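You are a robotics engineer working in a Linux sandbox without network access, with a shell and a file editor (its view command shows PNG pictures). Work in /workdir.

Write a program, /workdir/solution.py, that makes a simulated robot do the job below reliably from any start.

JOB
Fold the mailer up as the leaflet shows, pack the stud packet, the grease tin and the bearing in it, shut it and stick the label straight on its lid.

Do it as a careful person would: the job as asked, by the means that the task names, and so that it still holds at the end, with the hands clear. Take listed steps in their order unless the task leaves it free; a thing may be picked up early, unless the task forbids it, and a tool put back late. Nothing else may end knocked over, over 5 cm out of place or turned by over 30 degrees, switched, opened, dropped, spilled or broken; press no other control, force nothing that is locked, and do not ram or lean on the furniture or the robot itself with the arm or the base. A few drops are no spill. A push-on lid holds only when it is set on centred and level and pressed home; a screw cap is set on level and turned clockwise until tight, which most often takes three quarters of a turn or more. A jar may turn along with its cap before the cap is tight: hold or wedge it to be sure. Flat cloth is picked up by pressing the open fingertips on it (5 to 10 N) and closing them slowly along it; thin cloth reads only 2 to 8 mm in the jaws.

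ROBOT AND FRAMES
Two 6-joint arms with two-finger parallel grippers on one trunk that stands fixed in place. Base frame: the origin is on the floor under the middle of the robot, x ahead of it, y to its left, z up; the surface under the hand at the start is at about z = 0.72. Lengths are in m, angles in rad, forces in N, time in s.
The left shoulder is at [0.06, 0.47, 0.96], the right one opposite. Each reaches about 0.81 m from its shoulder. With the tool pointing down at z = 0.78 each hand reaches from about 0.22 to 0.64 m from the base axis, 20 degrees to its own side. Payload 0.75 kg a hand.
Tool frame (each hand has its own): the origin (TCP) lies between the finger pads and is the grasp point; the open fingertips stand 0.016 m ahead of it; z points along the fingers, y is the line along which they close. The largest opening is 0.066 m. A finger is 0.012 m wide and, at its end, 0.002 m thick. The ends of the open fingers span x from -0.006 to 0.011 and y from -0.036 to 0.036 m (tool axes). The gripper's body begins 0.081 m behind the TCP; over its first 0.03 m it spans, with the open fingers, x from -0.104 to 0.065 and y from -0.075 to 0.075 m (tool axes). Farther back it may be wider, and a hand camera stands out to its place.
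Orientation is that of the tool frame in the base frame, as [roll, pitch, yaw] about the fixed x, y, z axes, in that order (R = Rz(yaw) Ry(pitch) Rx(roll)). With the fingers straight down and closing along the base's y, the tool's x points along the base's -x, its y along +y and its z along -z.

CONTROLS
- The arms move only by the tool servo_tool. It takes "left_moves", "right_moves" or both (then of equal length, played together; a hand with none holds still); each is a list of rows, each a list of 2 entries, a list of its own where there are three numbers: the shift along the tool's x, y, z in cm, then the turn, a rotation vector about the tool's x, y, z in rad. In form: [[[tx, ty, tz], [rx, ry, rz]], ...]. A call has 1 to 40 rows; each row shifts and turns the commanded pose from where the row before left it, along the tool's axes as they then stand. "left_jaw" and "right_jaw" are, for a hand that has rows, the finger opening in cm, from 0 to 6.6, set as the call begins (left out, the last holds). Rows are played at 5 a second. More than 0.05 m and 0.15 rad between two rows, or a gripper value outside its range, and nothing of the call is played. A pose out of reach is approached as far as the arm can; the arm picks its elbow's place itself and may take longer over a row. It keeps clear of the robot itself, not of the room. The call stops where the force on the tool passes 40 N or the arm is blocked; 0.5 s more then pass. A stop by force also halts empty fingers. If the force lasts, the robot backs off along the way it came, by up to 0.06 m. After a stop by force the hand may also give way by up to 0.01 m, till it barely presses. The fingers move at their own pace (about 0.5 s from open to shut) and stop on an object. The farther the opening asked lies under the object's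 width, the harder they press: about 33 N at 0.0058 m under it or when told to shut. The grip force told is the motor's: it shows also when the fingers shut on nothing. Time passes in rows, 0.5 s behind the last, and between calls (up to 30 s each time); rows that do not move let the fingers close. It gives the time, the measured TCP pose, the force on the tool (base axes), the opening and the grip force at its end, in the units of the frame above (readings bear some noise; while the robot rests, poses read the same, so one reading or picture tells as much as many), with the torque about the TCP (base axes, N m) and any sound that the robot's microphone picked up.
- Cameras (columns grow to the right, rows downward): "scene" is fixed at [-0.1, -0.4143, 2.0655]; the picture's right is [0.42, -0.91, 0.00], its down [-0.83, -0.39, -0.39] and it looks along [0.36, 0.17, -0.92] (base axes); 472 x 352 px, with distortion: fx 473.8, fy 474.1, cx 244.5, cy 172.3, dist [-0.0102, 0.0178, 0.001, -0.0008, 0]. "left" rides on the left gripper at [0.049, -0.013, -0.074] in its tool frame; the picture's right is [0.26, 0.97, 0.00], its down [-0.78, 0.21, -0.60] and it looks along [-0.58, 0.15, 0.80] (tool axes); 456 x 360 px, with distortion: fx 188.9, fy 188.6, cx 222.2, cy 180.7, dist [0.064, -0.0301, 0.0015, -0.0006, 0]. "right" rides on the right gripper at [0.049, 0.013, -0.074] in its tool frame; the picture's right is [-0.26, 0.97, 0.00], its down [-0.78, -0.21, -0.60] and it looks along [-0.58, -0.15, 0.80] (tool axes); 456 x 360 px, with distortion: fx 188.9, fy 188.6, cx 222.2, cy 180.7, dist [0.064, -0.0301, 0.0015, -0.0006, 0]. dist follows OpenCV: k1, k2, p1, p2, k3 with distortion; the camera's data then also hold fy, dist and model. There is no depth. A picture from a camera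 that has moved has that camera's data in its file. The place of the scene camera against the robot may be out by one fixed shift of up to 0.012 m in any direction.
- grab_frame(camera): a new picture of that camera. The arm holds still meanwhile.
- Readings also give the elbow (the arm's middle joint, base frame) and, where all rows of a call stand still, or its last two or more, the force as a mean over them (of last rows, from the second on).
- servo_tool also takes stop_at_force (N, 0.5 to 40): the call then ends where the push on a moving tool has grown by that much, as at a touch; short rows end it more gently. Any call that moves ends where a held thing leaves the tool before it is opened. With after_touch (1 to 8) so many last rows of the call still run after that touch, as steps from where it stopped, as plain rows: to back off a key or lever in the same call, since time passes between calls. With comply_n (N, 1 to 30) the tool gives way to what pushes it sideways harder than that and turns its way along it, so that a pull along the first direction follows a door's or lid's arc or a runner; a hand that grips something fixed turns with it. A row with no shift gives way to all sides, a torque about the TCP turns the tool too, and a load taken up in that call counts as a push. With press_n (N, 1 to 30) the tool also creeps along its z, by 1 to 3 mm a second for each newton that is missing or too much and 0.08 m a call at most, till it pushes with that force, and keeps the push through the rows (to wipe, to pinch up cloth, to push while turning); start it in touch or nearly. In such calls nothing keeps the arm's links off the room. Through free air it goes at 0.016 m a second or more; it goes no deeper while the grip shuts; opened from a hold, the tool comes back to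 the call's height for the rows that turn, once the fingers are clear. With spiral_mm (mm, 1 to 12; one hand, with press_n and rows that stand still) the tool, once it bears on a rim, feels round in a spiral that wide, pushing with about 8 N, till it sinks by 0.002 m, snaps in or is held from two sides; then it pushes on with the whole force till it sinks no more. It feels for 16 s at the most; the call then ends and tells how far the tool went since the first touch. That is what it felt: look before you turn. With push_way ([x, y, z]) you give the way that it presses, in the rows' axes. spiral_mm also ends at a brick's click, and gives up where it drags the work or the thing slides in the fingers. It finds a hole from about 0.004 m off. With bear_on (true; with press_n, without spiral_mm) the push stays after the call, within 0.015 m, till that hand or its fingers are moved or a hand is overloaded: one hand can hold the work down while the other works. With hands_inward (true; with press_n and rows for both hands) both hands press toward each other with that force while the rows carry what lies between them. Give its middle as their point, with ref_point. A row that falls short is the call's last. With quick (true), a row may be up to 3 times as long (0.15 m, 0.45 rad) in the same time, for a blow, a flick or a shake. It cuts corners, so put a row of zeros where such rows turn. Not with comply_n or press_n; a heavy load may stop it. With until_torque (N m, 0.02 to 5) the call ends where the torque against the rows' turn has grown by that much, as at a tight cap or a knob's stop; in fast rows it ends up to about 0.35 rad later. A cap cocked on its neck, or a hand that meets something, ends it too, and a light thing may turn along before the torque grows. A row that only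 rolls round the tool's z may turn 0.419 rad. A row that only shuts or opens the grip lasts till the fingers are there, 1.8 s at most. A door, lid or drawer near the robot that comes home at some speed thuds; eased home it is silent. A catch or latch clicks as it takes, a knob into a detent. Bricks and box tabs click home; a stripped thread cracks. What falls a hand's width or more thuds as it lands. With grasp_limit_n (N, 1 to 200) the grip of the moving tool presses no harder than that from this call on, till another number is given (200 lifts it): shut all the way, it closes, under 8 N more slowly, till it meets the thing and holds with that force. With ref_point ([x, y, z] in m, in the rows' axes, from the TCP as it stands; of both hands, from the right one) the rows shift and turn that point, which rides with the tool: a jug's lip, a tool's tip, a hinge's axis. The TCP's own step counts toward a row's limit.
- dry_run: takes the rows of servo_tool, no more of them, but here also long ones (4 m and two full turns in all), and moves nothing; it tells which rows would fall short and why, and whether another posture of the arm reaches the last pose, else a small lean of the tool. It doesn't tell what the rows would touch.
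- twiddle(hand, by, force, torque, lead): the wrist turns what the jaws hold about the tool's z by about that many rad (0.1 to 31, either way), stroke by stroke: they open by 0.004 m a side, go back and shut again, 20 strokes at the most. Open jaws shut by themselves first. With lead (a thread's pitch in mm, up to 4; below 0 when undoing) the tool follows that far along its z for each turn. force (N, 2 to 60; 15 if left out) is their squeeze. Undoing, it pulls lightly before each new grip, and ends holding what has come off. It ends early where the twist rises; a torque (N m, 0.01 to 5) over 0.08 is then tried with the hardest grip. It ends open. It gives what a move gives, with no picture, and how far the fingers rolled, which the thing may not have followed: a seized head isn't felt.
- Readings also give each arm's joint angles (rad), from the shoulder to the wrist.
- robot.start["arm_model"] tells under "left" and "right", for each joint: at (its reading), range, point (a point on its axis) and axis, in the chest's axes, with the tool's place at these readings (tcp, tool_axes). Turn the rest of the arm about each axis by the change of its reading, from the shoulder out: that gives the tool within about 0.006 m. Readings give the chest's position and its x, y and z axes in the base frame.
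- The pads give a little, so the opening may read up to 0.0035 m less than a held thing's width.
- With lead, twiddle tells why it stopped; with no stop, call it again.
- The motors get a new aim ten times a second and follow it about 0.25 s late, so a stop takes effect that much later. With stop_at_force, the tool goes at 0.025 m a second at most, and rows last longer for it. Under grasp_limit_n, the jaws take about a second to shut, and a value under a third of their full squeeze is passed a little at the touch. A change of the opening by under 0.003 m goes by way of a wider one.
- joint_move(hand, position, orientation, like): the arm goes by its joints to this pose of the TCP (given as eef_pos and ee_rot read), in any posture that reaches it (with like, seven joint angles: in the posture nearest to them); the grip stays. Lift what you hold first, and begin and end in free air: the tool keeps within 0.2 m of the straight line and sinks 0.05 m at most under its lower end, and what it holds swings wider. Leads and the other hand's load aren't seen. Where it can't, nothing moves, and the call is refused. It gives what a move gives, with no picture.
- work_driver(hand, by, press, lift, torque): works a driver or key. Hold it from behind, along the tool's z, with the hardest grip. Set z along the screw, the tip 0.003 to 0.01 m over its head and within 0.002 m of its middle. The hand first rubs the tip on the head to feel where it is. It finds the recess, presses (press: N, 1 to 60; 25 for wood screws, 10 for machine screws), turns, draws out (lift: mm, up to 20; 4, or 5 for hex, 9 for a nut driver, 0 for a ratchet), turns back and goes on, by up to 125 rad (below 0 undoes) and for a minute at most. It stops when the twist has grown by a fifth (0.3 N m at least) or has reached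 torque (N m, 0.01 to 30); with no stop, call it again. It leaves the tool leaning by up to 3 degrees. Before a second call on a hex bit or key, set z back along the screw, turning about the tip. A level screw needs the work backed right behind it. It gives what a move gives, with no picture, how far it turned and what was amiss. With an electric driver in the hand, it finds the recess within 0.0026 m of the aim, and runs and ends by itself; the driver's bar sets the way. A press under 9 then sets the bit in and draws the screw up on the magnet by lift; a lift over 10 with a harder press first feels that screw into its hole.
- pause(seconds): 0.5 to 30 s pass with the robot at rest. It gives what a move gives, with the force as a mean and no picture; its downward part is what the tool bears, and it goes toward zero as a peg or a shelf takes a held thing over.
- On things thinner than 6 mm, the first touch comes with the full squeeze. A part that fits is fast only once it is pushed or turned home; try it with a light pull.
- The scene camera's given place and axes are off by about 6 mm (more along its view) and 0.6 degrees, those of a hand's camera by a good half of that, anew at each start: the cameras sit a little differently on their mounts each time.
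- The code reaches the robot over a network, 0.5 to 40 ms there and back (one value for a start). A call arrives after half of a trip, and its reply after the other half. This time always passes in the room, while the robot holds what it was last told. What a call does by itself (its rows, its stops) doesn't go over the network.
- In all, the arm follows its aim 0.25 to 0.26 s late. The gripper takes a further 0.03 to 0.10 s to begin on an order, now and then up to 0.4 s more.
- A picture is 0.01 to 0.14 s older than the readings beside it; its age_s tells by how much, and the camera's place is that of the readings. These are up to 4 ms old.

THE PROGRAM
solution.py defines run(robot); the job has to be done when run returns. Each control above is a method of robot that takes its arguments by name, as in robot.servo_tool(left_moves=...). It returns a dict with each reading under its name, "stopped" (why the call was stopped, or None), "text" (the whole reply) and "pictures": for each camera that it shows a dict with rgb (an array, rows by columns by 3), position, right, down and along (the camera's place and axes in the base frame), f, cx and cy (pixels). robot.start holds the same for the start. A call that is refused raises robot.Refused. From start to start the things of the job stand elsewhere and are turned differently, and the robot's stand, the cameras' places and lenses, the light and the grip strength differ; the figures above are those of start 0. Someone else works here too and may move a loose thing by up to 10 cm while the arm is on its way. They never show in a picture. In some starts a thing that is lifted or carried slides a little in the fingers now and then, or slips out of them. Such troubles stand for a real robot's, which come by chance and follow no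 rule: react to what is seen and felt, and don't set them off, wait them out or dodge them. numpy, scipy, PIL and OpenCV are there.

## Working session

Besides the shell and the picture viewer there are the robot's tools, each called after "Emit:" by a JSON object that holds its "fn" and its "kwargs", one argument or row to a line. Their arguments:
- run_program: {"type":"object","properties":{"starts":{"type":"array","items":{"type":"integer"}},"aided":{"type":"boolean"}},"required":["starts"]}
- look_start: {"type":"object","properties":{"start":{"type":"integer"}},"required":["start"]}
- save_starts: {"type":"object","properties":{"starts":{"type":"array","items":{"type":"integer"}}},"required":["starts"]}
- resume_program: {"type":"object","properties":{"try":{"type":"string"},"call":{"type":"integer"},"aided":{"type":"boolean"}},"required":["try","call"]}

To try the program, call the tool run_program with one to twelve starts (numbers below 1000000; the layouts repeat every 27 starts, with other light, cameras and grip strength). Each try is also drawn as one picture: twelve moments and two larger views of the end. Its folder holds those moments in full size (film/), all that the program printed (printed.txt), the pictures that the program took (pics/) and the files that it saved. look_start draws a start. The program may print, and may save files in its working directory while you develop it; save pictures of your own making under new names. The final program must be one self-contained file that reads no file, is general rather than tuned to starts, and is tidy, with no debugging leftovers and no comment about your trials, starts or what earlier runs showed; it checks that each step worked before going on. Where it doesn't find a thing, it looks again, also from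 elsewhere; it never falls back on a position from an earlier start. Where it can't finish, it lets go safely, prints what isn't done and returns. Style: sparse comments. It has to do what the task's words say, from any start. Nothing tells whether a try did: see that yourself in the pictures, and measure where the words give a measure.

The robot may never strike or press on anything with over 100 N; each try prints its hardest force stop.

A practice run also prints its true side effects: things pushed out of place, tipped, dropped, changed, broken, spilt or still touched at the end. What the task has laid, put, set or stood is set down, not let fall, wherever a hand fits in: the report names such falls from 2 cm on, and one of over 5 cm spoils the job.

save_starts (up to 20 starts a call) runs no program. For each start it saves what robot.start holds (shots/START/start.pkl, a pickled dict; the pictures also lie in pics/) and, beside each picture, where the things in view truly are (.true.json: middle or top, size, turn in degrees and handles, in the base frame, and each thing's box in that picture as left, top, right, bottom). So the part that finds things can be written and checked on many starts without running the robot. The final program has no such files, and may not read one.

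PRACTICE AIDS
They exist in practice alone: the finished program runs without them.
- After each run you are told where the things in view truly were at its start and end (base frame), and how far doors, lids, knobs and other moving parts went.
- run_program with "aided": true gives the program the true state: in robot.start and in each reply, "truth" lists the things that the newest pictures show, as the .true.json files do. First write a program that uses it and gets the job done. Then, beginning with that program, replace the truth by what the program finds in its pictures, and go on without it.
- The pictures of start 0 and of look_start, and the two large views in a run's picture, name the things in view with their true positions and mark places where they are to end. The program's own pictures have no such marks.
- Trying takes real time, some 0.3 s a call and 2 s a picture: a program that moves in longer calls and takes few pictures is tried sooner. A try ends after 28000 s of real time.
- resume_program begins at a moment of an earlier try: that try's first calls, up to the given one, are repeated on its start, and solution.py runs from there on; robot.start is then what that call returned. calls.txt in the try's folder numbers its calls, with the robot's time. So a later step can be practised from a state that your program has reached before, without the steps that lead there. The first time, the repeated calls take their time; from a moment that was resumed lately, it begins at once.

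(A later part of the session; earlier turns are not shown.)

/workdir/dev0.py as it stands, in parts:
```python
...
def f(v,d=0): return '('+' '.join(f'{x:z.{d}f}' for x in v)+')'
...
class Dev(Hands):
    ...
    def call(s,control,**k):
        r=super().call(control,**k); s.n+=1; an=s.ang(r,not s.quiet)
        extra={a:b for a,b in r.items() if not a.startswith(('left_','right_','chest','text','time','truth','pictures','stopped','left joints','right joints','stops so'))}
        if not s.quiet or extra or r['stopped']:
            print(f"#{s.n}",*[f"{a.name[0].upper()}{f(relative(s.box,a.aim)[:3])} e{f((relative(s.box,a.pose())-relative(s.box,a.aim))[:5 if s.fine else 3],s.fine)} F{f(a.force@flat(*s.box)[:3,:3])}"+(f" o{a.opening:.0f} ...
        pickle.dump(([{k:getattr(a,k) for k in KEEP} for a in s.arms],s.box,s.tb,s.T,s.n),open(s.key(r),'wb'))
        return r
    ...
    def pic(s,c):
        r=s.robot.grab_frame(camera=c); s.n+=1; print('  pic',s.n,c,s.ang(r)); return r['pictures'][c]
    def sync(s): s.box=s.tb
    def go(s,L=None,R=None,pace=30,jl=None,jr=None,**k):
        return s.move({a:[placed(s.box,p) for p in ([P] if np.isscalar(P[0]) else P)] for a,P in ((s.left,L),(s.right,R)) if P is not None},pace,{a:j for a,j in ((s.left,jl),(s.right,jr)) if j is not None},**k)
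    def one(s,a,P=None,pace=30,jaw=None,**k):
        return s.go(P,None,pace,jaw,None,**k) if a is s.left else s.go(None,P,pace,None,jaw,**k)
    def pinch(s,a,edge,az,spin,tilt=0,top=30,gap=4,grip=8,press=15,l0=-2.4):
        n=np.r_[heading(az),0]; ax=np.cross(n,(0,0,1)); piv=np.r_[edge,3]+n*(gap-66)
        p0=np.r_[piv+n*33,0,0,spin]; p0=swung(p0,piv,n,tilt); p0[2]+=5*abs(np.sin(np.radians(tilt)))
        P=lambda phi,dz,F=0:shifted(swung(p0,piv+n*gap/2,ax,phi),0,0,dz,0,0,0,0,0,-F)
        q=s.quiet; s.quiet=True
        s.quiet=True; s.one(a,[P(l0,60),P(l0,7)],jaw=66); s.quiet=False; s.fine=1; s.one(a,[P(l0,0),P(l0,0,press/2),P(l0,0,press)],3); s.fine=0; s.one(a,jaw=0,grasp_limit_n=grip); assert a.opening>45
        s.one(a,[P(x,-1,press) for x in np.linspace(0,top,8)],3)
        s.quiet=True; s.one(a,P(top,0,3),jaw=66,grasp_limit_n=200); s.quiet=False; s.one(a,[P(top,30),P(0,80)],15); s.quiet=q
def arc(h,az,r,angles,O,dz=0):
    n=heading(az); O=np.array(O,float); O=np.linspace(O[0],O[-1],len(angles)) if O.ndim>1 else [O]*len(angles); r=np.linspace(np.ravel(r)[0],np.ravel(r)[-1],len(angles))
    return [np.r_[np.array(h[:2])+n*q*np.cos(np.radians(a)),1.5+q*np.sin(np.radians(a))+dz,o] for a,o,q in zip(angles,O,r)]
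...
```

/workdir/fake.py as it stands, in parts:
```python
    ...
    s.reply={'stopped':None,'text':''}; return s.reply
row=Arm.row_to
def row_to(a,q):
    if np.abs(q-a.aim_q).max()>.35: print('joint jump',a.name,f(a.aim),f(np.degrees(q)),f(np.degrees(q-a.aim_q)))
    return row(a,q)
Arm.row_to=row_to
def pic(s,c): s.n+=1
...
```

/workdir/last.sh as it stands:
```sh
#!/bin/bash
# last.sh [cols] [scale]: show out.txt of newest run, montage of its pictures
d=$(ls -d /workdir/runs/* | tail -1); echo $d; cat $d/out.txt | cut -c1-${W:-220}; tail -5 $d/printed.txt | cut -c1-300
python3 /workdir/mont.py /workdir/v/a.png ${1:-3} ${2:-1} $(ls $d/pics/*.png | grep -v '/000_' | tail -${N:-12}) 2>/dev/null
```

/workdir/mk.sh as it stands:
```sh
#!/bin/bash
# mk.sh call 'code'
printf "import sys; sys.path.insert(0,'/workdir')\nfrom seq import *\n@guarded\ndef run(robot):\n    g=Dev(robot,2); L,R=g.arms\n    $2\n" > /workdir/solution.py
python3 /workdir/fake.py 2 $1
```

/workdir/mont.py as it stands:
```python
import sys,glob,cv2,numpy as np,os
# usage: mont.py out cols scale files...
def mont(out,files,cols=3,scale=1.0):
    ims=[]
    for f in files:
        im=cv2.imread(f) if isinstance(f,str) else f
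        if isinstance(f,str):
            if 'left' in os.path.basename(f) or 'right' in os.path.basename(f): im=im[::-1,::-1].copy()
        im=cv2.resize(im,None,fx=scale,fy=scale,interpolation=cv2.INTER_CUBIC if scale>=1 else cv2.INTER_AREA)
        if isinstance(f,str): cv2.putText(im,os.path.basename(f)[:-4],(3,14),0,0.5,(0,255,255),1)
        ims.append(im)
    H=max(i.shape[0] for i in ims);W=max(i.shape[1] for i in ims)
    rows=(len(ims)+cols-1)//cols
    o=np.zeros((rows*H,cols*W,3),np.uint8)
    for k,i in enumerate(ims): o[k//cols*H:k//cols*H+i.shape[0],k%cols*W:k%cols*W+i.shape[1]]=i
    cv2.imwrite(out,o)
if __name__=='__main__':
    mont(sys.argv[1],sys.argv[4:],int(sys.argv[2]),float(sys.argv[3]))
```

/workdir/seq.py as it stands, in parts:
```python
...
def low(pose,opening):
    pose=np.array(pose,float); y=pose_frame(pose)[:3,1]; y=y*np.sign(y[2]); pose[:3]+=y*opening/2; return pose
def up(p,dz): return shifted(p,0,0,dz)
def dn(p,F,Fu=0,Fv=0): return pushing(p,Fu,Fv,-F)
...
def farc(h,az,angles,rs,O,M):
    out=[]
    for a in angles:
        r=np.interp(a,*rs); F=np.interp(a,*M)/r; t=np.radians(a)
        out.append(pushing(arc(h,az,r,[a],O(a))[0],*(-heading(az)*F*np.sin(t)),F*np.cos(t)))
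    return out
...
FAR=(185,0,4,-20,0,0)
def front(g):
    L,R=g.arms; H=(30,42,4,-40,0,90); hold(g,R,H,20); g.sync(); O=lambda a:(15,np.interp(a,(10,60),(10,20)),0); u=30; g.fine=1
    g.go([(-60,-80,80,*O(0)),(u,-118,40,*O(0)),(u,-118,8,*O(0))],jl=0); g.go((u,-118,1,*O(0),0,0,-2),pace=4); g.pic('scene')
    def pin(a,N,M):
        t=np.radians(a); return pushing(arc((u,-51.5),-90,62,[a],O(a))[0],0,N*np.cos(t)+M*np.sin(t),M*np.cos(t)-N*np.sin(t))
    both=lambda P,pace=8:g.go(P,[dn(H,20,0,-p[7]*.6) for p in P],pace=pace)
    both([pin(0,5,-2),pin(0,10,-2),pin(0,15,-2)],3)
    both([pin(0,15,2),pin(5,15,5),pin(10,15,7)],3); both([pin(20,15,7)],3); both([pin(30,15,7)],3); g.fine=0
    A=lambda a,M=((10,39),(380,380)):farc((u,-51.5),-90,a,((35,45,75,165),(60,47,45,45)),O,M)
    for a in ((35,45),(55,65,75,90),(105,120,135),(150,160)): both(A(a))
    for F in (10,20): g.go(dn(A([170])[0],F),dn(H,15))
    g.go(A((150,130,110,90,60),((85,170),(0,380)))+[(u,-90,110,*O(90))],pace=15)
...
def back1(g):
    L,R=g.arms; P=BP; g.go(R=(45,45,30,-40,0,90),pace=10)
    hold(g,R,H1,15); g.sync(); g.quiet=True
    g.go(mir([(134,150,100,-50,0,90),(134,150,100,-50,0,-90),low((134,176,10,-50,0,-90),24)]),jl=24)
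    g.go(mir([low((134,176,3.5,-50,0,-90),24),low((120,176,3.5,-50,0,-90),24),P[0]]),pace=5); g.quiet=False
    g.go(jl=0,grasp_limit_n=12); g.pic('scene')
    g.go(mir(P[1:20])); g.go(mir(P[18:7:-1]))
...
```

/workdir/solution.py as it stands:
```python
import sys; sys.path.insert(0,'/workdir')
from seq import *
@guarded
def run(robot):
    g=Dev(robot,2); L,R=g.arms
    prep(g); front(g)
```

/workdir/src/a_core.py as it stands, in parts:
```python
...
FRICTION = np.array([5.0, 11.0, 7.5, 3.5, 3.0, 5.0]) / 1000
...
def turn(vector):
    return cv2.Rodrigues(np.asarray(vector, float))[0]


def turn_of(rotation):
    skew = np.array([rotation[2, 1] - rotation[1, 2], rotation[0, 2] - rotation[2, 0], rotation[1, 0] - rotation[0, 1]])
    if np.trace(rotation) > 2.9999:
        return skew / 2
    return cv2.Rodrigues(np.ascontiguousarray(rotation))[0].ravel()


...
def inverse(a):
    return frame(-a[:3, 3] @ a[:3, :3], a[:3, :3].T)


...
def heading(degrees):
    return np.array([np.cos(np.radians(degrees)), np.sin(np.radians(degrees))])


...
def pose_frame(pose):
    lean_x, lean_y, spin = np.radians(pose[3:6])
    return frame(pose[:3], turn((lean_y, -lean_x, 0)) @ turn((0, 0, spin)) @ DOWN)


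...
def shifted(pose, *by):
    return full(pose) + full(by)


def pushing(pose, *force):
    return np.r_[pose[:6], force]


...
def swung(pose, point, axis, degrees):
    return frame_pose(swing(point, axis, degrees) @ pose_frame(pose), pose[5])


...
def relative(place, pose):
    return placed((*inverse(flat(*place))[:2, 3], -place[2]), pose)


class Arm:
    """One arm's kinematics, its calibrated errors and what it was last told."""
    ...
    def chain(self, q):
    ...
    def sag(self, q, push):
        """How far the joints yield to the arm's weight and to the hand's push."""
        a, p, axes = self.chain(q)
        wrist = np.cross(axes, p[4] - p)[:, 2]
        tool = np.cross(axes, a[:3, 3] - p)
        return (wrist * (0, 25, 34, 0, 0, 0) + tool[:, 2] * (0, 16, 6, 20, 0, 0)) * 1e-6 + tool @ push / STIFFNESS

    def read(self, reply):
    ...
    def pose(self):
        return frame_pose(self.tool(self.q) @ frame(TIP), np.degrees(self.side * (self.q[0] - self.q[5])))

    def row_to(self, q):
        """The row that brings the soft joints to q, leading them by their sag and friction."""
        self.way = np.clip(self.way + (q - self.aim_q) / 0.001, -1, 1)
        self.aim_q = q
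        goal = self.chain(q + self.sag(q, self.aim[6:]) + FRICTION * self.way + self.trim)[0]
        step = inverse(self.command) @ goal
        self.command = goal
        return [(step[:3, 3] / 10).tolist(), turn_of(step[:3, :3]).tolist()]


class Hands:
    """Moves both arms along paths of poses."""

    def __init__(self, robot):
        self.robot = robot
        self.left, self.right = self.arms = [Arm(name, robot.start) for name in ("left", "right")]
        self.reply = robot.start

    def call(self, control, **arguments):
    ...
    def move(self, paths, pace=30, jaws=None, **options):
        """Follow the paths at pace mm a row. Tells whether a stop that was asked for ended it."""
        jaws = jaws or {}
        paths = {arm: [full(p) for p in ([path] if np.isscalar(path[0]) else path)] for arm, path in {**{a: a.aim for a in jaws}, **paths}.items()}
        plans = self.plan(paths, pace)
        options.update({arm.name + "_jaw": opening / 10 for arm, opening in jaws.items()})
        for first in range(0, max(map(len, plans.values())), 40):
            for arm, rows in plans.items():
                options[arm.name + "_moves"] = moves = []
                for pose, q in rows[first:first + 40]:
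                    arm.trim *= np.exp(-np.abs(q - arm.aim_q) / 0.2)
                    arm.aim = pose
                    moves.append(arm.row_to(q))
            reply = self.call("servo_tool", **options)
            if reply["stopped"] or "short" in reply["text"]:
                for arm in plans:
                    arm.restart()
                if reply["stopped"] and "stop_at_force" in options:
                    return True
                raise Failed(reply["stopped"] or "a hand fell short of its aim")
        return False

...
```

```bash
cd /workdir && ./last.sh
```

```text
/workdir/runs/026_start2
#1   
#2   
  pic 14 scene 
#18 R(80 0 73) e(1 1 -3) F(0 0 -2) M(12 -20 2)  
#20 R(30 42 4) e(1 -1 -2) F(1 -2 18)   
#21 L(30 -118 8) e(-0.4 -0.7 0.9 -0.2 0.0) F(-3 -1 2)   
#22 L(30 -118 1) e(0.1 -0.6 -0.1 0.0 0.2) F(-5 -2 4)   
  pic 23 scene 
#24 L(30 -114 2) e(-0.6 0.5 -0.3 -0.1 0.0) F(-1 -13 3) R(30 42 4) e(0.8 -0.3 -1.8 0.2 0.0) F(3 3 20)   
#25 L(30 -113 12) e(-1.3 0.9 -0.2 -0.5 0.0) F(2 -11 -4) R(30 42 4) e(0.9 0.3 -1.7 0.2 0.1) F(5 2 22) fw=10  
#26 L(30 -110 23) e(-1.0 2.5 0.6 -0.3 0.1) F(4 -11 -2) R(30 42 4) e(1.0 1.5 -1.8 0.1 0.1) F(2 4 21) M(0 2 0) fw=21  
#27 L(30 -105 32) e(-15.7 34.2 0.4 -1.3 1.7) F(3 2 -2) R(30 42 4) e(1.0 1.3 -1.8 0.1 0.0) F(4 4 21) M(0 2 0) fw=4  
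#28 L(30 -85 35) e(1 14 10) F(-4 -1 2) R(30 42 4) e(1 1 -2) F(4 -1 22) M(0 2 0)  
#29 L(30 -52 46) e(-9 18 3) F(-4 -3 2) R(30 42 4) e(1 1 -2) F(3 1 23) M(0 2 0)  
#30 L(30 -20 33) e(-9 9 -6) F(-4 -2 1) R(30 42 4) e(1 1 -2) F(6 0 24) M(0 2 0)  
#31 L(30 -9 17) e(-9 1 -10) F(-4 -3 2) R(30 42 4) e(1 1 -2) F(3 -1 21) M(0 2 0)  
#32 L(30 -7 9) e(-9 0 -6) F(-10 -6 14) R(30 42 4) e(1 2 -2) F(2 -1 17) M(0 2 0)  
#33 L(30 -7 9) e(-9 1 -6) F(-12 -9 26) R(30 42 4) e(1 2 -2) F(2 -1 16) M(0 2 0)  
#34 L(30 -90 110) e(0 0 0) F(0 0 -4) M(0 2 0)  
```

```bash
cd /workdir && python3 - <<'E'
s=open('seq.py').read()
a=s.index('def front(g)'); b=s.index('H1=')
s=s[:a]+'''HF=(30,42,4,-40,0,90)
def front(g,N=20,w=24):
    L,R=g.arms; H=HF; O=lambda a:(10,np.interp(a,(0,60),(10,20)),0); u=-25; g.fine=1
    g.go([(-60,-80,80,*O(0)),low((u,-118,40,*O(0)),w),low((u,-118,8,*O(0)),w)],jl=w); g.go(low((u,-118,1,*O(0),0,0,-2),w),pace=4); g.pic('scene')
    def pin(a,N,M,dz=0):
        t=np.radians(a); return low(pushing(arc((u,-51.5),-90,60,[a],O(a),dz)[0],0,N*np.cos(t)+M*np.sin(t),M*np.cos(t)-N*np.sin(t)),w)
    both=lambda P,pace=8:g.go(P,[dn(H,22,0,-p[7]*.7) for p in P],pace=pace)
    both([pin(0,N/3,-3),pin(0,N*2/3,-3),pin(0,N,-3)],3)
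    both([pin(0,N,3),pin(10,N,7),pin(20,N,7),pin(30,N,7),pin(40,N,7)],12)
    both([pin(28,N/2,3),pin(16,2,0),pin(8,0,0),pin(2,0,0)],15)
    both([pin(16,8,0,-13),pin(30,8,7,-13),pin(45,6,7,-13),pin(60,3,7,-13)]); g.fine=0
    A=lambda a,M=((10,39),(380,380)):[low(p,w) for p in farc((u,-51.5),-90,a,((35,45,75,165),(60,47,45,45)),O,M)]
    for a in ((75,90),(105,120,135),(150,160)): both(A(a))
    for F in (10,20): g.go(dn(A([170])[0],F),dn(H,15))
    g.go(A((150,130,110,90,60),((85,170),(0,380)))+[(u,-80,110,*O(90))],pace=15)
'''+s[b:]
open('seq.py','w').write(s)
E
./mk.sh 20 'g.sync(); front(g)'
```

```text
dry ok
```

Emit:
{"fn": "resume_program", "kwargs": {
  "try": "026_start2",
  "call": 20,
  "aided": true
}}

```text
start 2: the program ran to its end; ended at 66 s after 13 calls; force stops 0; side effects: kit box is still touched; picture: runs/027_start2/film.png
truly, at the start (base frame, m): mailer middle [0.304, -0.015, 0.721], turned -96.0 degrees; stud packet middle [0.252, 0.296, 0.728], turned -146.0 degrees; mailer inside top [0.308, -0.015, 0.723], turned -96.0 degrees; grease tin middle [0.475, 0.259, 0.728], turned -122.0 degrees; bearing middle [0.42, 0.137, 0.728], turned 145.0 degrees; label middle [0.411, -0.496, 0.795], turned -84.0 degrees; mailer right back ear middle [0.373, -0.131, 0.721], turned to 0.0 degrees (shut 90.0, open 0.0); mailer right lid wing middle [0.455, -0.131, 0.721], turned to 0.0 degrees (shut 90.0, open 0.0); mailer right wall top middle [0.288, -0.167, 0.721], turned to -0.0 degrees (shut 90.0, open 0.0); mailer right inner wall middle [0.284, -0.2, 0.721], turned to -0.0 degrees (shut 90.0, open 0.0); mailer right outer wall middle [0.291, -0.133, 0.721], turned to -0.0 degrees (shut 90.0, open 0.0); mailer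 back wall middle [0.386, -0.024, 0.721], turned to -0.0 degrees (shut 90.0, open 0.0); mailer left inner wall middle [0.324, 0.17, 0.721], turned to -0.0 degrees (shut 90.0, open 0.0); mailer lid middle [0.466, -0.032, 0.721], turned to -0.0 degrees (shut 90.0, open 0.0); mailer left wall top middle [0.321, 0.137, 0.721], turned to -0.0 degrees (shut 90.0, open 0.0); mailer right front ear middle [0.213, -0.113, 0.721], turned to -0.0 degrees (shut 90.0, open 0.0)
truly, at the end (base frame, m): mailer middle [0.391, 0.068, 0.721], turned -90.0 degrees; stud packet middle [0.252, 0.296, 0.728], turned -146.0 degrees; mailer inside top [0.395, 0.068, 0.723], turned -90.0 degrees; grease tin middle [0.525, 0.334, 0.728], turned -32.0 degrees; bearing middle [0.57, 0.287, 0.728], turned -125.0 degrees; label middle [0.411, -0.496, 0.795], turned -84.0 degrees; mailer back wall middle [0.473, 0.067, 0.722], turned to 0.2 degrees (shut 90.0, open 0.0); mailer right back ear middle [0.471, -0.04, 0.722], turned to 0.3 degrees (shut 90.0, open 0.0); mailer right outer wall middle [0.39, -0.051, 0.722], turned to 0.3 degrees (shut 90.0, open 0.0); mailer right wall top middle [0.39, -0.085, 0.722], turned to 0.0 degrees (shut 90.0, open 0.0); mailer front wall middle [0.309, 0.068, 0.722], turned to 0.3 degrees (shut 90.0, open 0.0); mailer lid middle [0.554, 0.067, 0.722], turned to -0.2 degrees (shut 90.0, open 0.0); mailer right lid wing middle [0.553, -0.032, 0.722], turned to 0.1 degrees (shut 90.0, open 0.0); mailer right front ear middle [0.31, -0.039, 0.722], turned to 0.0 degrees (shut 90.0, open 0.0); mailer right inner wall middle [0.39, -0.118, 0.722], turned to -0.0 degrees (shut 90.0, open 0.0); mailer left back ear middle [0.472, 0.175, 0.722], turned to 0.6 degrees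 (shut 90.0, open 0.0)
truly, parts that move: mailer right back ear turns from 90 (shut) to 0 (open) degrees: 0 at the start, 0 to 0.3 on the way, 0.3 at the end; mailer right lid wing turns from 90 (shut) to 0 (open) degrees: 0 at the start, 0 to 0.1 on the way, 0.1 at the end; mailer right wall top turns from 90 (shut) to 0 (open) degrees: -0 at the start, -0 to -0 on the way, 0 at the end; mailer right inner wall turns from 90 (shut) to 0 (open) degrees: -0 at the start, -0 to -0 on the way, -0 at the end; mailer right outer wall turns from 90 (shut) to 0 (open) degrees: -0 at the start, -0 to 0.3 on the way, 0.3 at the end; mailer back wall turns from 90 (shut) to 0 (open) degrees: -0 at the start, -0 to 0.3 on the way, 0.2 at the end; mailer left inner wall turns from 90 (shut) to 0 (open) degrees: -0 at the start, -0 to -0 on the way, -0 at the end; mailer lid turns from 90 (shut) to 0 (open) degrees: -0 at the start, -0.2 to -0 on the way, -0.2 at the end
```

```bash
cd /workdir && ./last.sh
```

```text
/workdir/runs/027_start2
resumed at 20 (0.2 0.0 -0.1 0.0 0.3 -0.1 0.0)
#21 L(-25 -106 10) e(-0.7 -0.4 0.3 -0.1 -0.1) F(-3 -1 1) o24   
#22 L(-25 -106 3) e(-0.1 -0.3 -0.5 0.2 0.0) F(-3 -1 4) o24   
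  pic 23 scene 
#24 L(-25 -100 4) e(-2.4 1.9 -0.8 -0.7 -0.1) F(-5 -17 3) o26 R(30 42 4) e(1.3 -0.1 -1.9 0.3 0.1) F(4 6 23) M(0 2 -1)  
#25 L(-25 -86 43) e(-17.7 33.3 -1.0 -1.5 1.3) F(3 2 -3) o24 R(30 42 4) e(0.8 -0.7 -1.8 0.2 -0.3) F(6 3 25) M(-2 3 -2)  
#26 L(-25 -100 6) e(1.2 0.1 1.1 0.1 -0.1) F(-2 -2 1) o24 R(30 42 4) e(0.8 -0.6 -1.9 0.4 -0.3) F(2 -1 23) M(-2 3 -2)  
#27 L(-25 -70 45) e(-4.1 13.7 3.4 -0.2 0.8) F(1 0 -2) o24 R(30 42 4) e(0.7 -0.7 -1.8 0.4 -0.5) F(6 -2 24) M(-2 3 -2)  
#28 L(-25 -40 51) e(-7 15 4) F(-2 -3 1) o24 R(30 42 4) e(1 -1 -2) F(3 2 24) M(-2 3 -2)  
#29 L(-25 -8 37) e(-8 7 -4) F(-2 -2 2) o24 R(30 42 4) e(1 -1 -2) F(5 -1 24) M(-2 3 -2)  
#30 L(-25 2 21) e(-7 -1 -8) F(-3 -4 3) o24 R(30 42 4) e(1 -1 -2) F(5 -6 25) M(-2 3 -2)  
#31 L(-25 4 13) e(-7 -3 -6) F(-8 -7 13) o24 R(30 42 4) e(1 0 -2) F(7 -5 19) M(-2 3 -2)  
#32 L(-25 4 13) e(-7 -3 -7) F(-6 -6 23) o24 R(30 42 4) e(1 0 -2) F(5 -4 18) M(-2 3 -2)  
#33 L(-25 -80 110) e(0 -1 -1) F(0 0 -3) o24 M(-2 3 -2)  
```

```bash
cd /workdir && python3 - <<'E'
s=open('dev0.py').read()
a=s.index('    def pinch'); b=s.index('def arc')
s=s[:a]+'''    def pinch(s,a,edge,az,spin,tilt=0,top=30,gap=4,grip=8,press=15,leave=True):
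        n=np.r_[heading(az),0]; ax=np.cross(n,(0,0,1)); piv=np.r_[edge,3]+n*(gap-66)
        p0=np.r_[piv+n*33,0,0,spin]; p0=swung(p0,piv,n,tilt); p0[2]+=5*abs(np.sin(np.radians(tilt)))
        P=lambda phi,dz,F=0:shifted(swung(p0,piv+n*gap/2,ax,phi),0,0,dz+max(0,-3-66*np.sin(np.radians(phi))),0,0,0,0,0,-F)
        def tips():
            T=pose_frame(relative(s.box,a.pose())); y=T[:3,1]*np.sign(T[:3,1]@n); return np.array([T[2,3]-33*y[2],T[2,3]+33*y[2]])
        q=s.quiet; s.quiet=True
        s.one(a,[P(0,60),P(0,7)],jaw=66)
        s.one(a,[P(2,0),P(2,0,10)],3); zi=tips()[0]
        s.one(a,[P(-7,0,10)],3); zo=tips()[1]; z0=np.array([zi,zo]); l=np.degrees((zo+.3-zi)/66); print('  touch',f(z0,1),round(l,1))
        for i in range(3):
            s.one(a,P(l,0,press),3); h=tips()-z0; print('   ',round(l,1),f(h,1)); d=h[1]-h[0]
            if 0<d<1: break
            l+=np.degrees((.4-d)/66)
        s.quiet=False; s.fine=1; s.one(a,jaw=50,grasp_limit_n=grip); s.fine=0; assert a.opening>54
        s.one(a,[P(x,-1,press) for x in np.linspace(0,top,8)],3)
        s.quiet=True; s.one(a,P(top,0,3),jaw=66,grasp_limit_n=200); s.quiet=False; s.one(a,[P(top,30),P(0,60)],15); s.quiet=q
'''+s[b:]
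open('dev0.py','w').write(s)
s=open('seq.py').read()
a=s.index('def front(g'); b=s.index('H1=')
s=s[:a]+'''def front(g,w=0):
    L,R=g.arms; H=HF; O=lambda a:(10,np.interp(a,(0,60),(10,20)),0); u=-25
    g.go([(u,-120,50,*O(0)),(u,-120,10,*O(0))],jl=w); g.go((u,-118,3,*O(0)),pace=4)
    def pin(a,N,M,dz=0):
        t=np.radians(a); return low(pushing(arc((u,-51.5),-90,62,[a],O(a),dz)[0],0,N*np.cos(t)+M*np.sin(t),M*np.cos(t)-N*np.sin(t)),w)
    both=lambda P,pace=8:g.go(P,[dn(H,22,0,-p[7]*.7) for p in P],pace=pace)
    both([pin(14,10,0,-12),pin(30,10,7,-12),pin(45,6,7,-12),pin(60,3,7,-12)]); g.fine=0
    A=lambda a,M=((10,39),(380,380)):[low(p,w) for p in farc((u,-51.5),-90,a,((35,45,75,165),(60,47,45,45)),O,M)]
    for a in ((75,90),(105,120,135),(150,160)): both(A(a))
    for F in (10,20): g.go(dn(A([170])[0],F),dn(H,15))
    g.go(A((150,130,110,90,60),((85,170),(0,380)))+[(u,-80,110,*O(90))],pace=15)
'''+s[b:]
open('seq.py','w').write(s)
E
./mk.sh 20 'g.sync(); g.pic("scene"); g.pinch(L,(-30,-111.5),-90,0,gap=3.5,grip=11,press=20,tilt=10,top=35); g.sync(); front(g)'
```

```text
  touch (3.8 1.1) -2.1
    -2.1 (0.1 0.4)
dry ok
```

Emit:
{"fn": "resume_program", "kwargs": {
  "try": "026_start2",
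  "call": 20,
  "aided": true
}}

```text
start 2: the program ran to its end; ended at 64 s after 10 calls; force stops 0; side effects: kit box is still touched; picture: runs/028_start2/film.png
truly, at the start (base frame, m): mailer middle [0.304, -0.015, 0.721], turned -96.0 degrees; stud packet middle [0.252, 0.296, 0.728], turned -146.0 degrees; mailer inside top [0.308, -0.015, 0.723], turned -96.0 degrees; grease tin middle [0.475, 0.259, 0.728], turned -122.0 degrees; bearing middle [0.42, 0.137, 0.728], turned 145.0 degrees; label middle [0.411, -0.496, 0.795], turned -84.0 degrees; mailer right back ear middle [0.373, -0.131, 0.721], turned to 0.0 degrees (shut 90.0, open 0.0); mailer right lid wing middle [0.455, -0.131, 0.721], turned to 0.0 degrees (shut 90.0, open 0.0); mailer right wall top middle [0.288, -0.167, 0.721], turned to -0.0 degrees (shut 90.0, open 0.0); mailer right inner wall middle [0.284, -0.2, 0.721], turned to -0.0 degrees (shut 90.0, open 0.0); mailer right outer wall middle [0.291, -0.133, 0.721], turned to -0.0 degrees (shut 90.0, open 0.0); mailer back wall middle [0.386, -0.024, 0.721], turned to -0.0 degrees (shut 90.0, open 0.0); mailer left inner wall middle [0.324, 0.17, 0.721], turned to -0.0 degrees (shut 90.0, open 0.0); mailer lid middle [0.466, -0.032, 0.721], turned to -0.0 degrees (shut 90.0, open 0.0); mailer left wall top middle [0.321, 0.137, 0.721], turned to -0.0 degrees (shut 90.0, open 0.0); mailer right front ear middle [0.213, -0.113, 0.721], turned to -0.0 degrees (shut 90.0, open 0.0)
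truly, at the end (base frame, m): mailer middle [0.388, 0.066, 0.721], turned -88.0 degrees; stud packet middle [0.252, 0.296, 0.728], turned -146.0 degrees; mailer inside top [0.392, 0.066, 0.723], turned -88.0 degrees; grease tin middle [0.525, 0.334, 0.728], turned -32.0 degrees; bearing middle [0.57, 0.287, 0.728], turned -125.0 degrees; label middle [0.411, -0.496, 0.795], turned -84.0 degrees; mailer back wall middle [0.47, 0.069, 0.721], turned to 0.0 degrees (shut 90.0, open 0.0); mailer front wall middle [0.307, 0.062, 0.728], turned to 12.8 degrees (shut 90.0, open 0.0); mailer right back ear middle [0.473, -0.039, 0.722], turned to 0.1 degrees (shut 90.0, open 0.0); mailer right outer wall middle [0.393, -0.053, 0.722], turned to 0.0 degrees (shut 90.0, open 0.0); mailer right wall top middle [0.394, -0.087, 0.722], turned to 0.0 degrees (shut 90.0, open 0.0); mailer lid middle [0.551, 0.072, 0.722], turned to -0.0 degrees (shut 90.0, open 0.0); mailer right lid wing middle [0.555, -0.027, 0.722], turned to 0.0 degrees (shut 90.0, open 0.0); mailer right front ear middle [0.313, -0.045, 0.728], turned to 0.0 degrees (shut 90.0, open 0.0); mailer right inner wall middle [0.396, -0.12, 0.722], turned to -0.0 degrees (shut 90.0, open 0.0); mailer left back ear middle [0.464, 0.176, 0.722], turned to 0.3 degrees (shut 90.0, open 0.0)
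truly, parts that move: mailer right back ear turns from 90 (shut) to 0 (open) degrees: 0 at the start, 0 to 0.1 on the way, 0.1 at the end; mailer right lid wing turns from 90 (shut) to 0 (open) degrees: 0 at the start, 0 to 0 on the way, 0 at the end; mailer right wall top turns from 90 (shut) to 0 (open) degrees: -0 at the start, -0 to -0 on the way, 0 at the end; mailer right inner wall turns from 90 (shut) to 0 (open) degrees: -0 at the start, -0 to -0 on the way, -0 at the end; mailer right outer wall turns from 90 (shut) to 0 (open) degrees: -0 at the start, -0 to -0 on the way, 0 at the end; mailer back wall turns from 90 (shut) to 0 (open) degrees: -0 at the start, -0 to -0 on the way, 0 at the end; mailer left inner wall turns from 90 (shut) to 0 (open) degrees: -0 at the start, -0 to -0 on the way, -0 at the end; mailer lid turns from 90 (shut) to 0 (open) degrees: -0 at the start, -0 to -0 on the way, -0 at the end
```

```bash
cd /workdir && ./last.sh
```

```text
/workdir/runs/028_start2
resumed at 20 (0.2 0.0 -0.1 0.0 0.3 -0.1 0.0)
  pic 21 scene 
  touch (2.7 0.2) -1.9
    -1.9 (-0.1 0.0)
#26 L(-30 -82 3) e(-0.9 0.9 -1.3 -0.2 -0.1) F(-4 -3 24) o63   
#27 L(-30 -76 21) e(0 -1 0) F(-4 -5 23) o59 fw=37  
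#29 L(-30 -82 64) e(1 -1 0) F(4 4 -3) fw=13  
#30 L(-25 -120 10) e(2 0 29) F(0 0 1)   {'left hand out of reach, approached as far as the arm can': "row 3 (row 3: the arm would meet the robot's body; short by 0.009 m and 0.0 rad)"}
EXC Failed('a hand fell short of its aim') [('run', 66), ('run', 6), ('front', 41), ('go', 40), ('move', 249)]
```

```bash
cd /workdir && python3 - <<'E'
s=open('seq.py').read()
s=s.replace("O=lambda a:(10,np.interp(a,(0,60),(10,20)),0); u=-25","O=lambda a:(15,np.interp(a,(0,60),(3,20)),0); u=-20").replace("[(u,-120,50,*O(0)),(u,-120,10,*O(0))],jl=w); g.go((u,-118,3","[(u,-118,50,*O(0)),(u,-118,10,*O(0))],jl=w); g.go((u,-117,3")
open('seq.py','w').write(s)
E
./mk.sh 29 'g.sync(); g.pic("scene"); front(g); g.sync(); g.pinch(L,(-128,168),180,90,grip=8,press=15,tilt=-25,top=32,gap=6); g.sync(); back1(g); back2(g)'
```

```text
  touch (5.0 2.5) -2.0
    -2.0 (0.2 0.5)
dry ok
```

Emit:
{"fn": "resume_program", "kwargs": {
  "try": "028_start2",
  "call": 29,
  "aided": true
}}

```text
start 2: the program ran to its end; ended at 74 s after 9 calls; force stops 1, the hardest at 40 N; side effects: kit box is still touched; kit box front is still touched; picture: runs/029_start2/film.png
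truly, at the start (base frame, m): mailer middle [0.304, -0.015, 0.721], turned -96.0 degrees; stud packet middle [0.252, 0.296, 0.728], turned -146.0 degrees; mailer inside top [0.308, -0.015, 0.723], turned -96.0 degrees; grease tin middle [0.475, 0.259, 0.728], turned -122.0 degrees; bearing middle [0.42, 0.137, 0.728], turned 145.0 degrees; label middle [0.411, -0.496, 0.795], turned -84.0 degrees; mailer right back ear middle [0.373, -0.131, 0.721], turned to 0.0 degrees (shut 90.0, open 0.0); mailer right lid wing middle [0.455, -0.131, 0.721], turned to 0.0 degrees (shut 90.0, open 0.0); mailer right wall top middle [0.288, -0.167, 0.721], turned to -0.0 degrees (shut 90.0, open 0.0); mailer right inner wall middle [0.284, -0.2, 0.721], turned to -0.0 degrees (shut 90.0, open 0.0); mailer right outer wall middle [0.291, -0.133, 0.721], turned to -0.0 degrees (shut 90.0, open 0.0); mailer back wall middle [0.386, -0.024, 0.721], turned to -0.0 degrees (shut 90.0, open 0.0); mailer left inner wall middle [0.324, 0.17, 0.721], turned to -0.0 degrees (shut 90.0, open 0.0); mailer lid middle [0.466, -0.032, 0.721], turned to -0.0 degrees (shut 90.0, open 0.0); mailer left wall top middle [0.321, 0.137, 0.721], turned to -0.0 degrees (shut 90.0, open 0.0); mailer right front ear middle [0.213, -0.113, 0.721], turned to -0.0 degrees (shut 90.0, open 0.0)
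truly, at the end (base frame, m): mailer middle [0.394, 0.065, 0.721], turned -89.0 degrees; stud packet middle [0.252, 0.296, 0.728], turned -146.0 degrees; mailer inside top [0.398, 0.065, 0.723], turned -89.0 degrees; grease tin middle [0.525, 0.334, 0.728], turned -32.0 degrees; bearing middle [0.57, 0.287, 0.728], turned -125.0 degrees; label middle [0.411, -0.496, 0.795], turned -84.0 degrees; mailer front wall middle [0.371, 0.065, 0.732], turned to 159.6 degrees (shut 90.0, open 0.0); mailer back wall middle [0.476, 0.066, 0.722], turned to 0.0 degrees (shut 90.0, open 0.0); mailer left front ear middle [0.361, 0.156, 0.752], turned to -74.1 degrees (shut 90.0, open 0.0); mailer right back ear middle [0.476, -0.041, 0.722], turned to 0.3 degrees (shut 90.0, open 0.0); mailer right outer wall middle [0.395, -0.054, 0.722], turned to 0.2 degrees (shut 90.0, open 0.0); mailer right front ear middle [0.363, -0.026, 0.752], turned to -74.1 degrees (shut 90.0, open 0.0); mailer left outer wall middle [0.393, 0.184, 0.722], turned to 0.5 degrees (shut 90.0, open 0.0); mailer right wall top middle [0.396, -0.088, 0.722], turned to -0.1 degrees (shut 90.0, open 0.0); mailer lid middle [0.556, 0.067, 0.722], turned to -0.0 degrees (shut 90.0, open 0.0); mailer left back ear middle [0.473, 0.174, 0.722], turned to 0.4 degrees (shut 90.0, open 0.0)
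truly, parts that move: mailer right back ear turns from 90 (shut) to 0 (open) degrees: 0 at the start, 0 to 0.3 on the way, 0.3 at the end; mailer right lid wing turns from 90 (shut) to 0 (open) degrees: 0 at the start, 0 to 0.1 on the way, 0.1 at the end; mailer right wall top turns from 90 (shut) to 0 (open) degrees: -0 at the start, -0.1 to -0 on the way, -0.1 at the end; mailer right inner wall turns from 90 (shut) to 0 (open) degrees: -0 at the start, -0 to -0 on the way, -0 at the end; mailer right outer wall turns from 90 (shut) to 0 (open) degrees: -0 at the start, -0 to 0.2 on the way, 0.2 at the end; mailer back wall turns from 90 (shut) to 0 (open) degrees: -0 at the start, -0 to 0.4 on the way, 0 at the end; mailer left inner wall turns from 90 (shut) to 0 (open) degrees: -0 at the start, -0 to -0 on the way, -0 at the end; mailer lid turns from 90 (shut) to 0 (open) degrees: -0 at the start, -0.1 to -0 on the way, -0 at the end
```

```bash
cd /workdir && ./last.sh
```

```text
/workdir/runs/029_start2
resumed at 29 (0.3 -0.1 -0.2 0.0 0.0 0.0 0.0)
  pic 30 scene fw=13
#31 L(-20 -118 10) e(1 -1 1) F(-3 -2 1)   
#32 L(-20 -117 3) e(2 -1 0) F(-3 -2 2)   
#33 L(-20 -82 43) e(-1 4 1) F(3 -1 -3) R(30 42 4) e(2 1 -2) F(5 -1 23) M(0 3 -2) fw=63  
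#34 L(-20 -52 46) e(0 6 4) F(-2 -6 3) R(30 42 4) e(2 1 -2) F(3 1 24) M(0 3 -2) fw=97  
#35 L(-20 -20 33) e(-1 4 1) F(-5 -6 8) R(30 42 4) e(2 1 -2) F(3 0 24) M(0 3 -2) fw=137 rfe=-4  
#36 L(-20 -9 17) e(0 0 9) F(-15 -16 29) R(30 42 4) e(2 2 -2) F(2 -2 22) M(0 3 -2) fw=150 rfe=-32  
#37 L(-20 -7 9) e(-1 2 8) F(-13 -12 30) R(30 42 4) e(2 2 -2) F(2 -1 17) M(0 3 -2) fw=162 rfe=-78  
#38 L(-20 -7 9) e(1 3 10) F(0 1 2) R(30 42 4) e(2 3 -1) F(0 0 0) M(1 6 -1) fw=160 rfe=-74 stopped in row 1 (left hand): the force on the tool passed its limit at 40 N (the readings are from after the stop); the commanded
EXC Failed('stopped in row 1 (left hand): the force on the tool passed its limit at 40 N (the readings are from after the stop); the commanded pose is now the measured one') [('run', 66), ('run', 6), ('front', 48), ('go'
```

```bash
cd /workdir && python3 - <<'E'
s=open('seq.py').read()
s=s.replace("""    for a in ((75,90),(105,120,135),(150,160)): both(A(a))
    for F in (10,20): g.go(dn(A([170])[0],F),dn(H,15))
    g.go(A((150,130,110,90,60),((85,170),(0,380)))+[(u,-80,110,*O(90))],pace=15)
""","""    both(A((75,90,105,120,135))); front_end(g)
def front_end(g):
    O=lambda a:(15,20,0); u=-20; g.call('pause',seconds=10)
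    g.go(farc((u,-51.5),-90,(125,110,90,60),((0,1),(45,45)),O,((75,135),(0,380)))+[(u,-80,110,*O(90))],dn(HF,15),pace=15)
""")
open('seq.py','w').write(s)
E
./mk.sh 35 'g.pic("scene"); front_end(g); g.sync(); g.pinch(L,(-128,168),180,90,grip=8,press=15,tilt=-25,top=32,gap=6); g.sync(); back1(g); back2(g)'
```

```text
  touch (5.0 2.5) -2.0
    -2.0 (0.2 0.5)
dry ok
```

Emit:
{"fn": "resume_program", "kwargs": {
  "try": "029_start2",
  "call": 35,
  "aided": true
}}

```text
start 2: the program ran to its end; ended at 97 s after 9 calls; force stops 0; side effects: kit box is still touched; kit box lid is still touched; kit box left dust is still touched; picture: runs/030_start2/film.png
truly, at the start (base frame, m): mailer middle [0.304, -0.015, 0.721], turned -96.0 degrees; stud packet middle [0.252, 0.296, 0.728], turned -146.0 degrees; mailer inside top [0.308, -0.015, 0.723], turned -96.0 degrees; grease tin middle [0.475, 0.259, 0.728], turned -122.0 degrees; bearing middle [0.42, 0.137, 0.728], turned 145.0 degrees; label middle [0.411, -0.496, 0.795], turned -84.0 degrees; mailer right back ear middle [0.373, -0.131, 0.721], turned to 0.0 degrees (shut 90.0, open 0.0); mailer right lid wing middle [0.455, -0.131, 0.721], turned to 0.0 degrees (shut 90.0, open 0.0); mailer right wall top middle [0.288, -0.167, 0.721], turned to -0.0 degrees (shut 90.0, open 0.0); mailer right inner wall middle [0.284, -0.2, 0.721], turned to -0.0 degrees (shut 90.0, open 0.0); mailer right outer wall middle [0.291, -0.133, 0.721], turned to -0.0 degrees (shut 90.0, open 0.0); mailer back wall middle [0.386, -0.024, 0.721], turned to -0.0 degrees (shut 90.0, open 0.0); mailer left inner wall middle [0.324, 0.17, 0.721], turned to -0.0 degrees (shut 90.0, open 0.0); mailer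 lid middle [0.466, -0.032, 0.721], turned to -0.0 degrees (shut 90.0, open 0.0); mailer left wall top middle [0.321, 0.137, 0.721], turned to -0.0 degrees (shut 90.0, open 0.0); mailer right front ear middle [0.213, -0.113, 0.721], turned to -0.0 degrees (shut 90.0, open 0.0)
truly, at the end (base frame, m): mailer middle [0.391, 0.067, 0.721], turned -90.0 degrees; stud packet middle [0.252, 0.296, 0.728], turned -146.0 degrees; mailer inside top [0.395, 0.067, 0.723], turned -90.0 degrees; grease tin middle [0.525, 0.334, 0.728], turned -32.0 degrees; bearing middle [0.57, 0.287, 0.728], turned -125.0 degrees; label middle [0.411, -0.496, 0.795], turned -84.0 degrees; mailer left lid wing middle [0.553, 0.167, 0.722], turned to 0.3 degrees (shut 90.0, open 0.0); mailer back wall middle [0.473, 0.067, 0.721], turned to 0.0 degrees (shut 90.0, open 0.0); mailer right back ear middle [0.472, -0.04, 0.722], turned to 0.1 degrees (shut 90.0, open 0.0); mailer left back ear middle [0.471, 0.175, 0.722], turned to 0.4 degrees (shut 90.0, open 0.0); mailer right outer wall middle [0.392, -0.052, 0.722], turned to 0.0 degrees (shut 90.0, open 0.0); mailer lid middle [0.554, 0.068, 0.721], turned to 0.0 degrees (shut 90.0, open 0.0); mailer front wall middle [0.336, 0.067, 0.751], turned to 82.6 degrees (shut 90.0, open 0.0); mailer right wall top middle [0.392, -0.086, 0.722], turned to -0.0 degrees (shut 90.0, open 0.0); mailer right front ear middle [0.336, -0.041, 0.75], turned to -0.7 degrees (shut 90.0, open 0.0); mailer tuck flap middle [0.63, 0.068, 0.721], turned to 0.1 degrees (shut 90.0, open 0.0)
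truly, parts that move: mailer right back ear turns from 90 (shut) to 0 (open) degrees: 0 at the start, 0 to 0.1 on the way, 0.1 at the end; mailer right lid wing turns from 90 (shut) to 0 (open) degrees: 0 at the start, 0 to 0 on the way, 0 at the end; mailer right wall top turns from 90 (shut) to 0 (open) degrees: -0 at the start, -0 to -0 on the way, -0 at the end; mailer right inner wall turns from 90 (shut) to 0 (open) degrees: -0 at the start, -0 to -0 on the way, -0 at the end; mailer right outer wall turns from 90 (shut) to 0 (open) degrees: -0 at the start, -0 to -0 on the way, 0 at the end; mailer back wall turns from 90 (shut) to 0 (open) degrees: -0 at the start, -0 to 0.4 on the way, 0 at the end; mailer left inner wall turns from 90 (shut) to 0 (open) degrees: -0 at the start, -0 to -0 on the way, -0 at the end; mailer lid turns from 90 (shut) to 0 (open) degrees: -0 at the start, -0.1 to -0 on the way, 0 at the end
```

```bash
cd /workdir && ./last.sh 2 1.3
```

```text
/workdir/runs/030_start2
resumed at 35 (0.1 -0.1 -0.1 0.4 -0.1 -0.1 0.0)
  pic 36 scene M(0 3 -2) fw=138 lfe=-4 rfe=-4
#37 M(-1 3 -2) fw=140 lfe=-10 rfe=-10  
#38 L(-20 -80 110) e(0 1 -1) F(1 0 -4) R(30 42 4) e(1 1 -2) F(5 -4 18) M(-1 3 -2) fw=83 lfe=-1 rfe=-1  
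  touch (4.5 2.0) -1.9
    -1.9 (0.0 -0.1)
    -1.5 (0.0 0.6)
#44 L(-101 168 4) e(2.5 -1.3 -0.9 -0.1 -0.2) F(-4 -5 18) o60   
EXC Failed("the left hand can't reach [559. 162.  20.  26.  30.  -7.   0.   0. -15.]") [('run', 66), ('run', 6), ('pinch', 58), ('one', 42), ('go', 40), ('move', 234), ('plan', 226)]
```

```bash
cd /workdir && cat >> seq.py <<'E'
def tow(g,a,to,u=-30,ang=83):
    p=arc((u,-51.5),-90,44,[ang],(0,0,0))[0]; p[3]=-15*a.side; p[5]=0 if a is g.left else 180
    g.quiet=True; g.one(a,[up(p,60),p],15,jaw=30); g.one(a,jaw=0,grasp_limit_n=200); g.box=np.array(to,float); g.one(a,up(p,1),12); g.one(a,jaw=30); g.quiet=False; g.one(a,up(p,70)); g.sync()
E
sed -i 's/g.go(R=(45,45,30,-40,0,90),pace=10)$/pass/' seq.py
./mk.sh 38 'g.sync(); g.go(R=[up(HF,10),up(HF,80),(200,0,150,-40,0,90)]); g.pic("scene"); tow(g,L,(340,60,-90)); g.pinch(L,(-128,168),180,90,grip=8,press=15,tilt=-20,top=32,gap=6); g.sync(); back1(g); back2(g)'
```

```text
row too long 39 [-0.982655202339538, 4.083101908788987, -3.1089403507477544] [-0.05599188207759395, -0.03423255805442361, -0.013689277553168065]
  touch (4.6 2.1) -1.9
    -1.9 (0.2 0.5)
dry ok
```

Emit:
{"fn": "resume_program", "kwargs": {
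  "try": "030_start2",
  "call": 38,
  "aided": true
}}

```text
start 2: the program ran to its end; ended at 84 s after 1 calls; force stops 0; side effects: kit box is still touched; picture: runs/031_start2/film.png
truly, at the start (base frame, m): mailer middle [0.304, -0.015, 0.721], turned -96.0 degrees; stud packet middle [0.252, 0.296, 0.728], turned -146.0 degrees; mailer inside top [0.308, -0.015, 0.723], turned -96.0 degrees; grease tin middle [0.475, 0.259, 0.728], turned -122.0 degrees; bearing middle [0.42, 0.137, 0.728], turned 145.0 degrees; label middle [0.411, -0.496, 0.795], turned -84.0 degrees; mailer right back ear middle [0.373, -0.131, 0.721], turned to 0.0 degrees (shut 90.0, open 0.0); mailer right lid wing middle [0.455, -0.131, 0.721], turned to 0.0 degrees (shut 90.0, open 0.0); mailer right wall top middle [0.288, -0.167, 0.721], turned to -0.0 degrees (shut 90.0, open 0.0); mailer right inner wall middle [0.284, -0.2, 0.721], turned to -0.0 degrees (shut 90.0, open 0.0); mailer right outer wall middle [0.291, -0.133, 0.721], turned to -0.0 degrees (shut 90.0, open 0.0); mailer back wall middle [0.386, -0.024, 0.721], turned to -0.0 degrees (shut 90.0, open 0.0); mailer left inner wall middle [0.324, 0.17, 0.721], turned to -0.0 degrees (shut 90.0, open 0.0); mailer lid middle [0.466, -0.032, 0.721], turned to -0.0 degrees (shut 90.0, open 0.0); mailer left wall top middle [0.321, 0.137, 0.721], turned to -0.0 degrees (shut 90.0, open 0.0); mailer right front ear middle [0.213, -0.113, 0.721], turned to -0.0 degrees (shut 90.0, open 0.0)
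truly, at the end (base frame, m): mailer middle [0.391, 0.067, 0.721], turned -90.0 degrees; stud packet middle [0.252, 0.296, 0.728], turned -146.0 degrees; mailer inside top [0.395, 0.067, 0.723], turned -90.0 degrees; grease tin middle [0.525, 0.334, 0.728], turned -32.0 degrees; bearing middle [0.57, 0.287, 0.728], turned -125.0 degrees; label middle [0.411, -0.496, 0.795], turned -84.0 degrees; mailer back wall middle [0.473, 0.067, 0.722], turned to 0.2 degrees (shut 90.0, open 0.0); mailer right back ear middle [0.472, -0.04, 0.722], turned to 0.1 degrees (shut 90.0, open 0.0); mailer right outer wall middle [0.392, -0.052, 0.722], turned to 0.0 degrees (shut 90.0, open 0.0); mailer front wall middle [0.336, 0.066, 0.751], turned to 82.6 degrees (shut 90.0, open 0.0); mailer right wall top middle [0.392, -0.086, 0.722], turned to -0.0 degrees (shut 90.0, open 0.0); mailer right front ear middle [0.336, -0.041, 0.75], turned to -0.7 degrees (shut 90.0, open 0.0); mailer lid middle [0.554, 0.067, 0.722], turned to -0.1 degrees (shut 90.0, open 0.0); mailer right lid wing middle [0.554, -0.032, 0.722], turned to 0.0 degrees (shut 90.0, open 0.0); mailer right inner wall middle [0.392, -0.119, 0.722], turned to -0.0 degrees (shut 90.0, open 0.0); mailer left back ear middle [0.471, 0.174, 0.722], turned to 0.4 degrees (shut 90.0, open 0.0)
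truly, parts that move: mailer right back ear turns from 90 (shut) to 0 (open) degrees: 0 at the start, 0 to 0.1 on the way, 0.1 at the end; mailer right lid wing turns from 90 (shut) to 0 (open) degrees: 0 at the start, 0 to 0 on the way, 0 at the end; mailer right wall top turns from 90 (shut) to 0 (open) degrees: -0 at the start, -0 to -0 on the way, -0 at the end; mailer right inner wall turns from 90 (shut) to 0 (open) degrees: -0 at the start, -0 to -0 on the way, -0 at the end; mailer right outer wall turns from 90 (shut) to 0 (open) degrees: -0 at the start, -0 to -0 on the way, 0 at the end; mailer back wall turns from 90 (shut) to 0 (open) degrees: -0 at the start, -0 to 0.3 on the way, 0.2 at the end; mailer left inner wall turns from 90 (shut) to 0 (open) degrees: -0 at the start, -0 to -0 on the way, -0 at the end; mailer lid turns from 90 (shut) to 0 (open) degrees: -0 at the start, -0.1 to -0 on the way, -0.1 at the end
```

```bash
cd /workdir && ./last.sh 2 1.3
```

```text
/workdir/runs/031_start2
resumed at 38 (0.2 0.1 -0.1 0.0 0.0 0.0 0.0)
EXC Refused('row 1 steps farther than a row can; nothing moved') [('run', 66), ('run', 6), ('go', 40), ('move', 243), ('call', 21), ('call', 211), ('call', 67), ('_answer', 53)]ls: cannot access '/workdir/runs/031_start2/pics/*.png': No such file or directory
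```

```bash
cd /workdir && python3 - <<'E'
s=open('src/a_core.py').read()
a=s.index('    def row_to'); b=s.index('class Hands')
s=s[:a]+'''    def step_to(self, pose, q):
        """The step of the command that brings the soft joints to q, leading them by their sag and friction."""
        self.trim *= np.exp(-np.abs(q - self.aim_q) / 0.2)
        self.way = np.clip(self.way + (q - self.aim_q) / 0.001, -1, 1)
        self.aim, self.aim_q = pose, q
        before = self.command
        self.command = self.chain(q + self.sag(q, pose[6:]) + FRICTION * self.way + self.trim)[0]
        return inverse(before) @ self.command


'''+s[b:]
a=s.index('        for first in range(0, max(map(len, plans'); b=s.index('            if reply["stopped"] or "short"')
s=s[:a]+'''        rows = {arm: [] for arm in plans}
        for targets in zip(*plans.values()):
            steps = [arm.step_to(*target) for arm, target in zip(plans, targets)]
            steps = [(step[:3, 3] / 10, turn_of(step[:3, :3])) for step in steps]
            parts = 1 + int(max(max(np.linalg.norm(t) / 4.9, np.linalg.norm(r) / 0.148) for t, r in steps))
            for arm, (t, r) in zip(plans, steps):
                rows[arm] += [[(t @ turn(r * k / parts) / parts).tolist(), (r / parts).tolist()] for k in range(parts)]
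        for first in range(0, max(map(len, rows.values())), 40):
            reply = self.call("servo_tool", **options, **{arm.name + "_moves": rows[arm][first:first + 40] for arm in rows})
'''+s[b:]
open('src/a_core.py','w').write(s)
s=open('fake.py').read()
s=s.replace('row=Arm.row_to','row=Arm.step_to').replace('def row_to(a,q):','def row_to(a,p,q):').replace('return row(a,q)','return row(a,p,q)').replace('Arm.row_to=row_to','Arm.step_to=row_to')
open('fake.py','w').write(s)
E
python3 fake.py 2 38
```

```text
  touch (4.6 2.1) -1.9
    -1.9 (0.2 0.5)
dry ok
```

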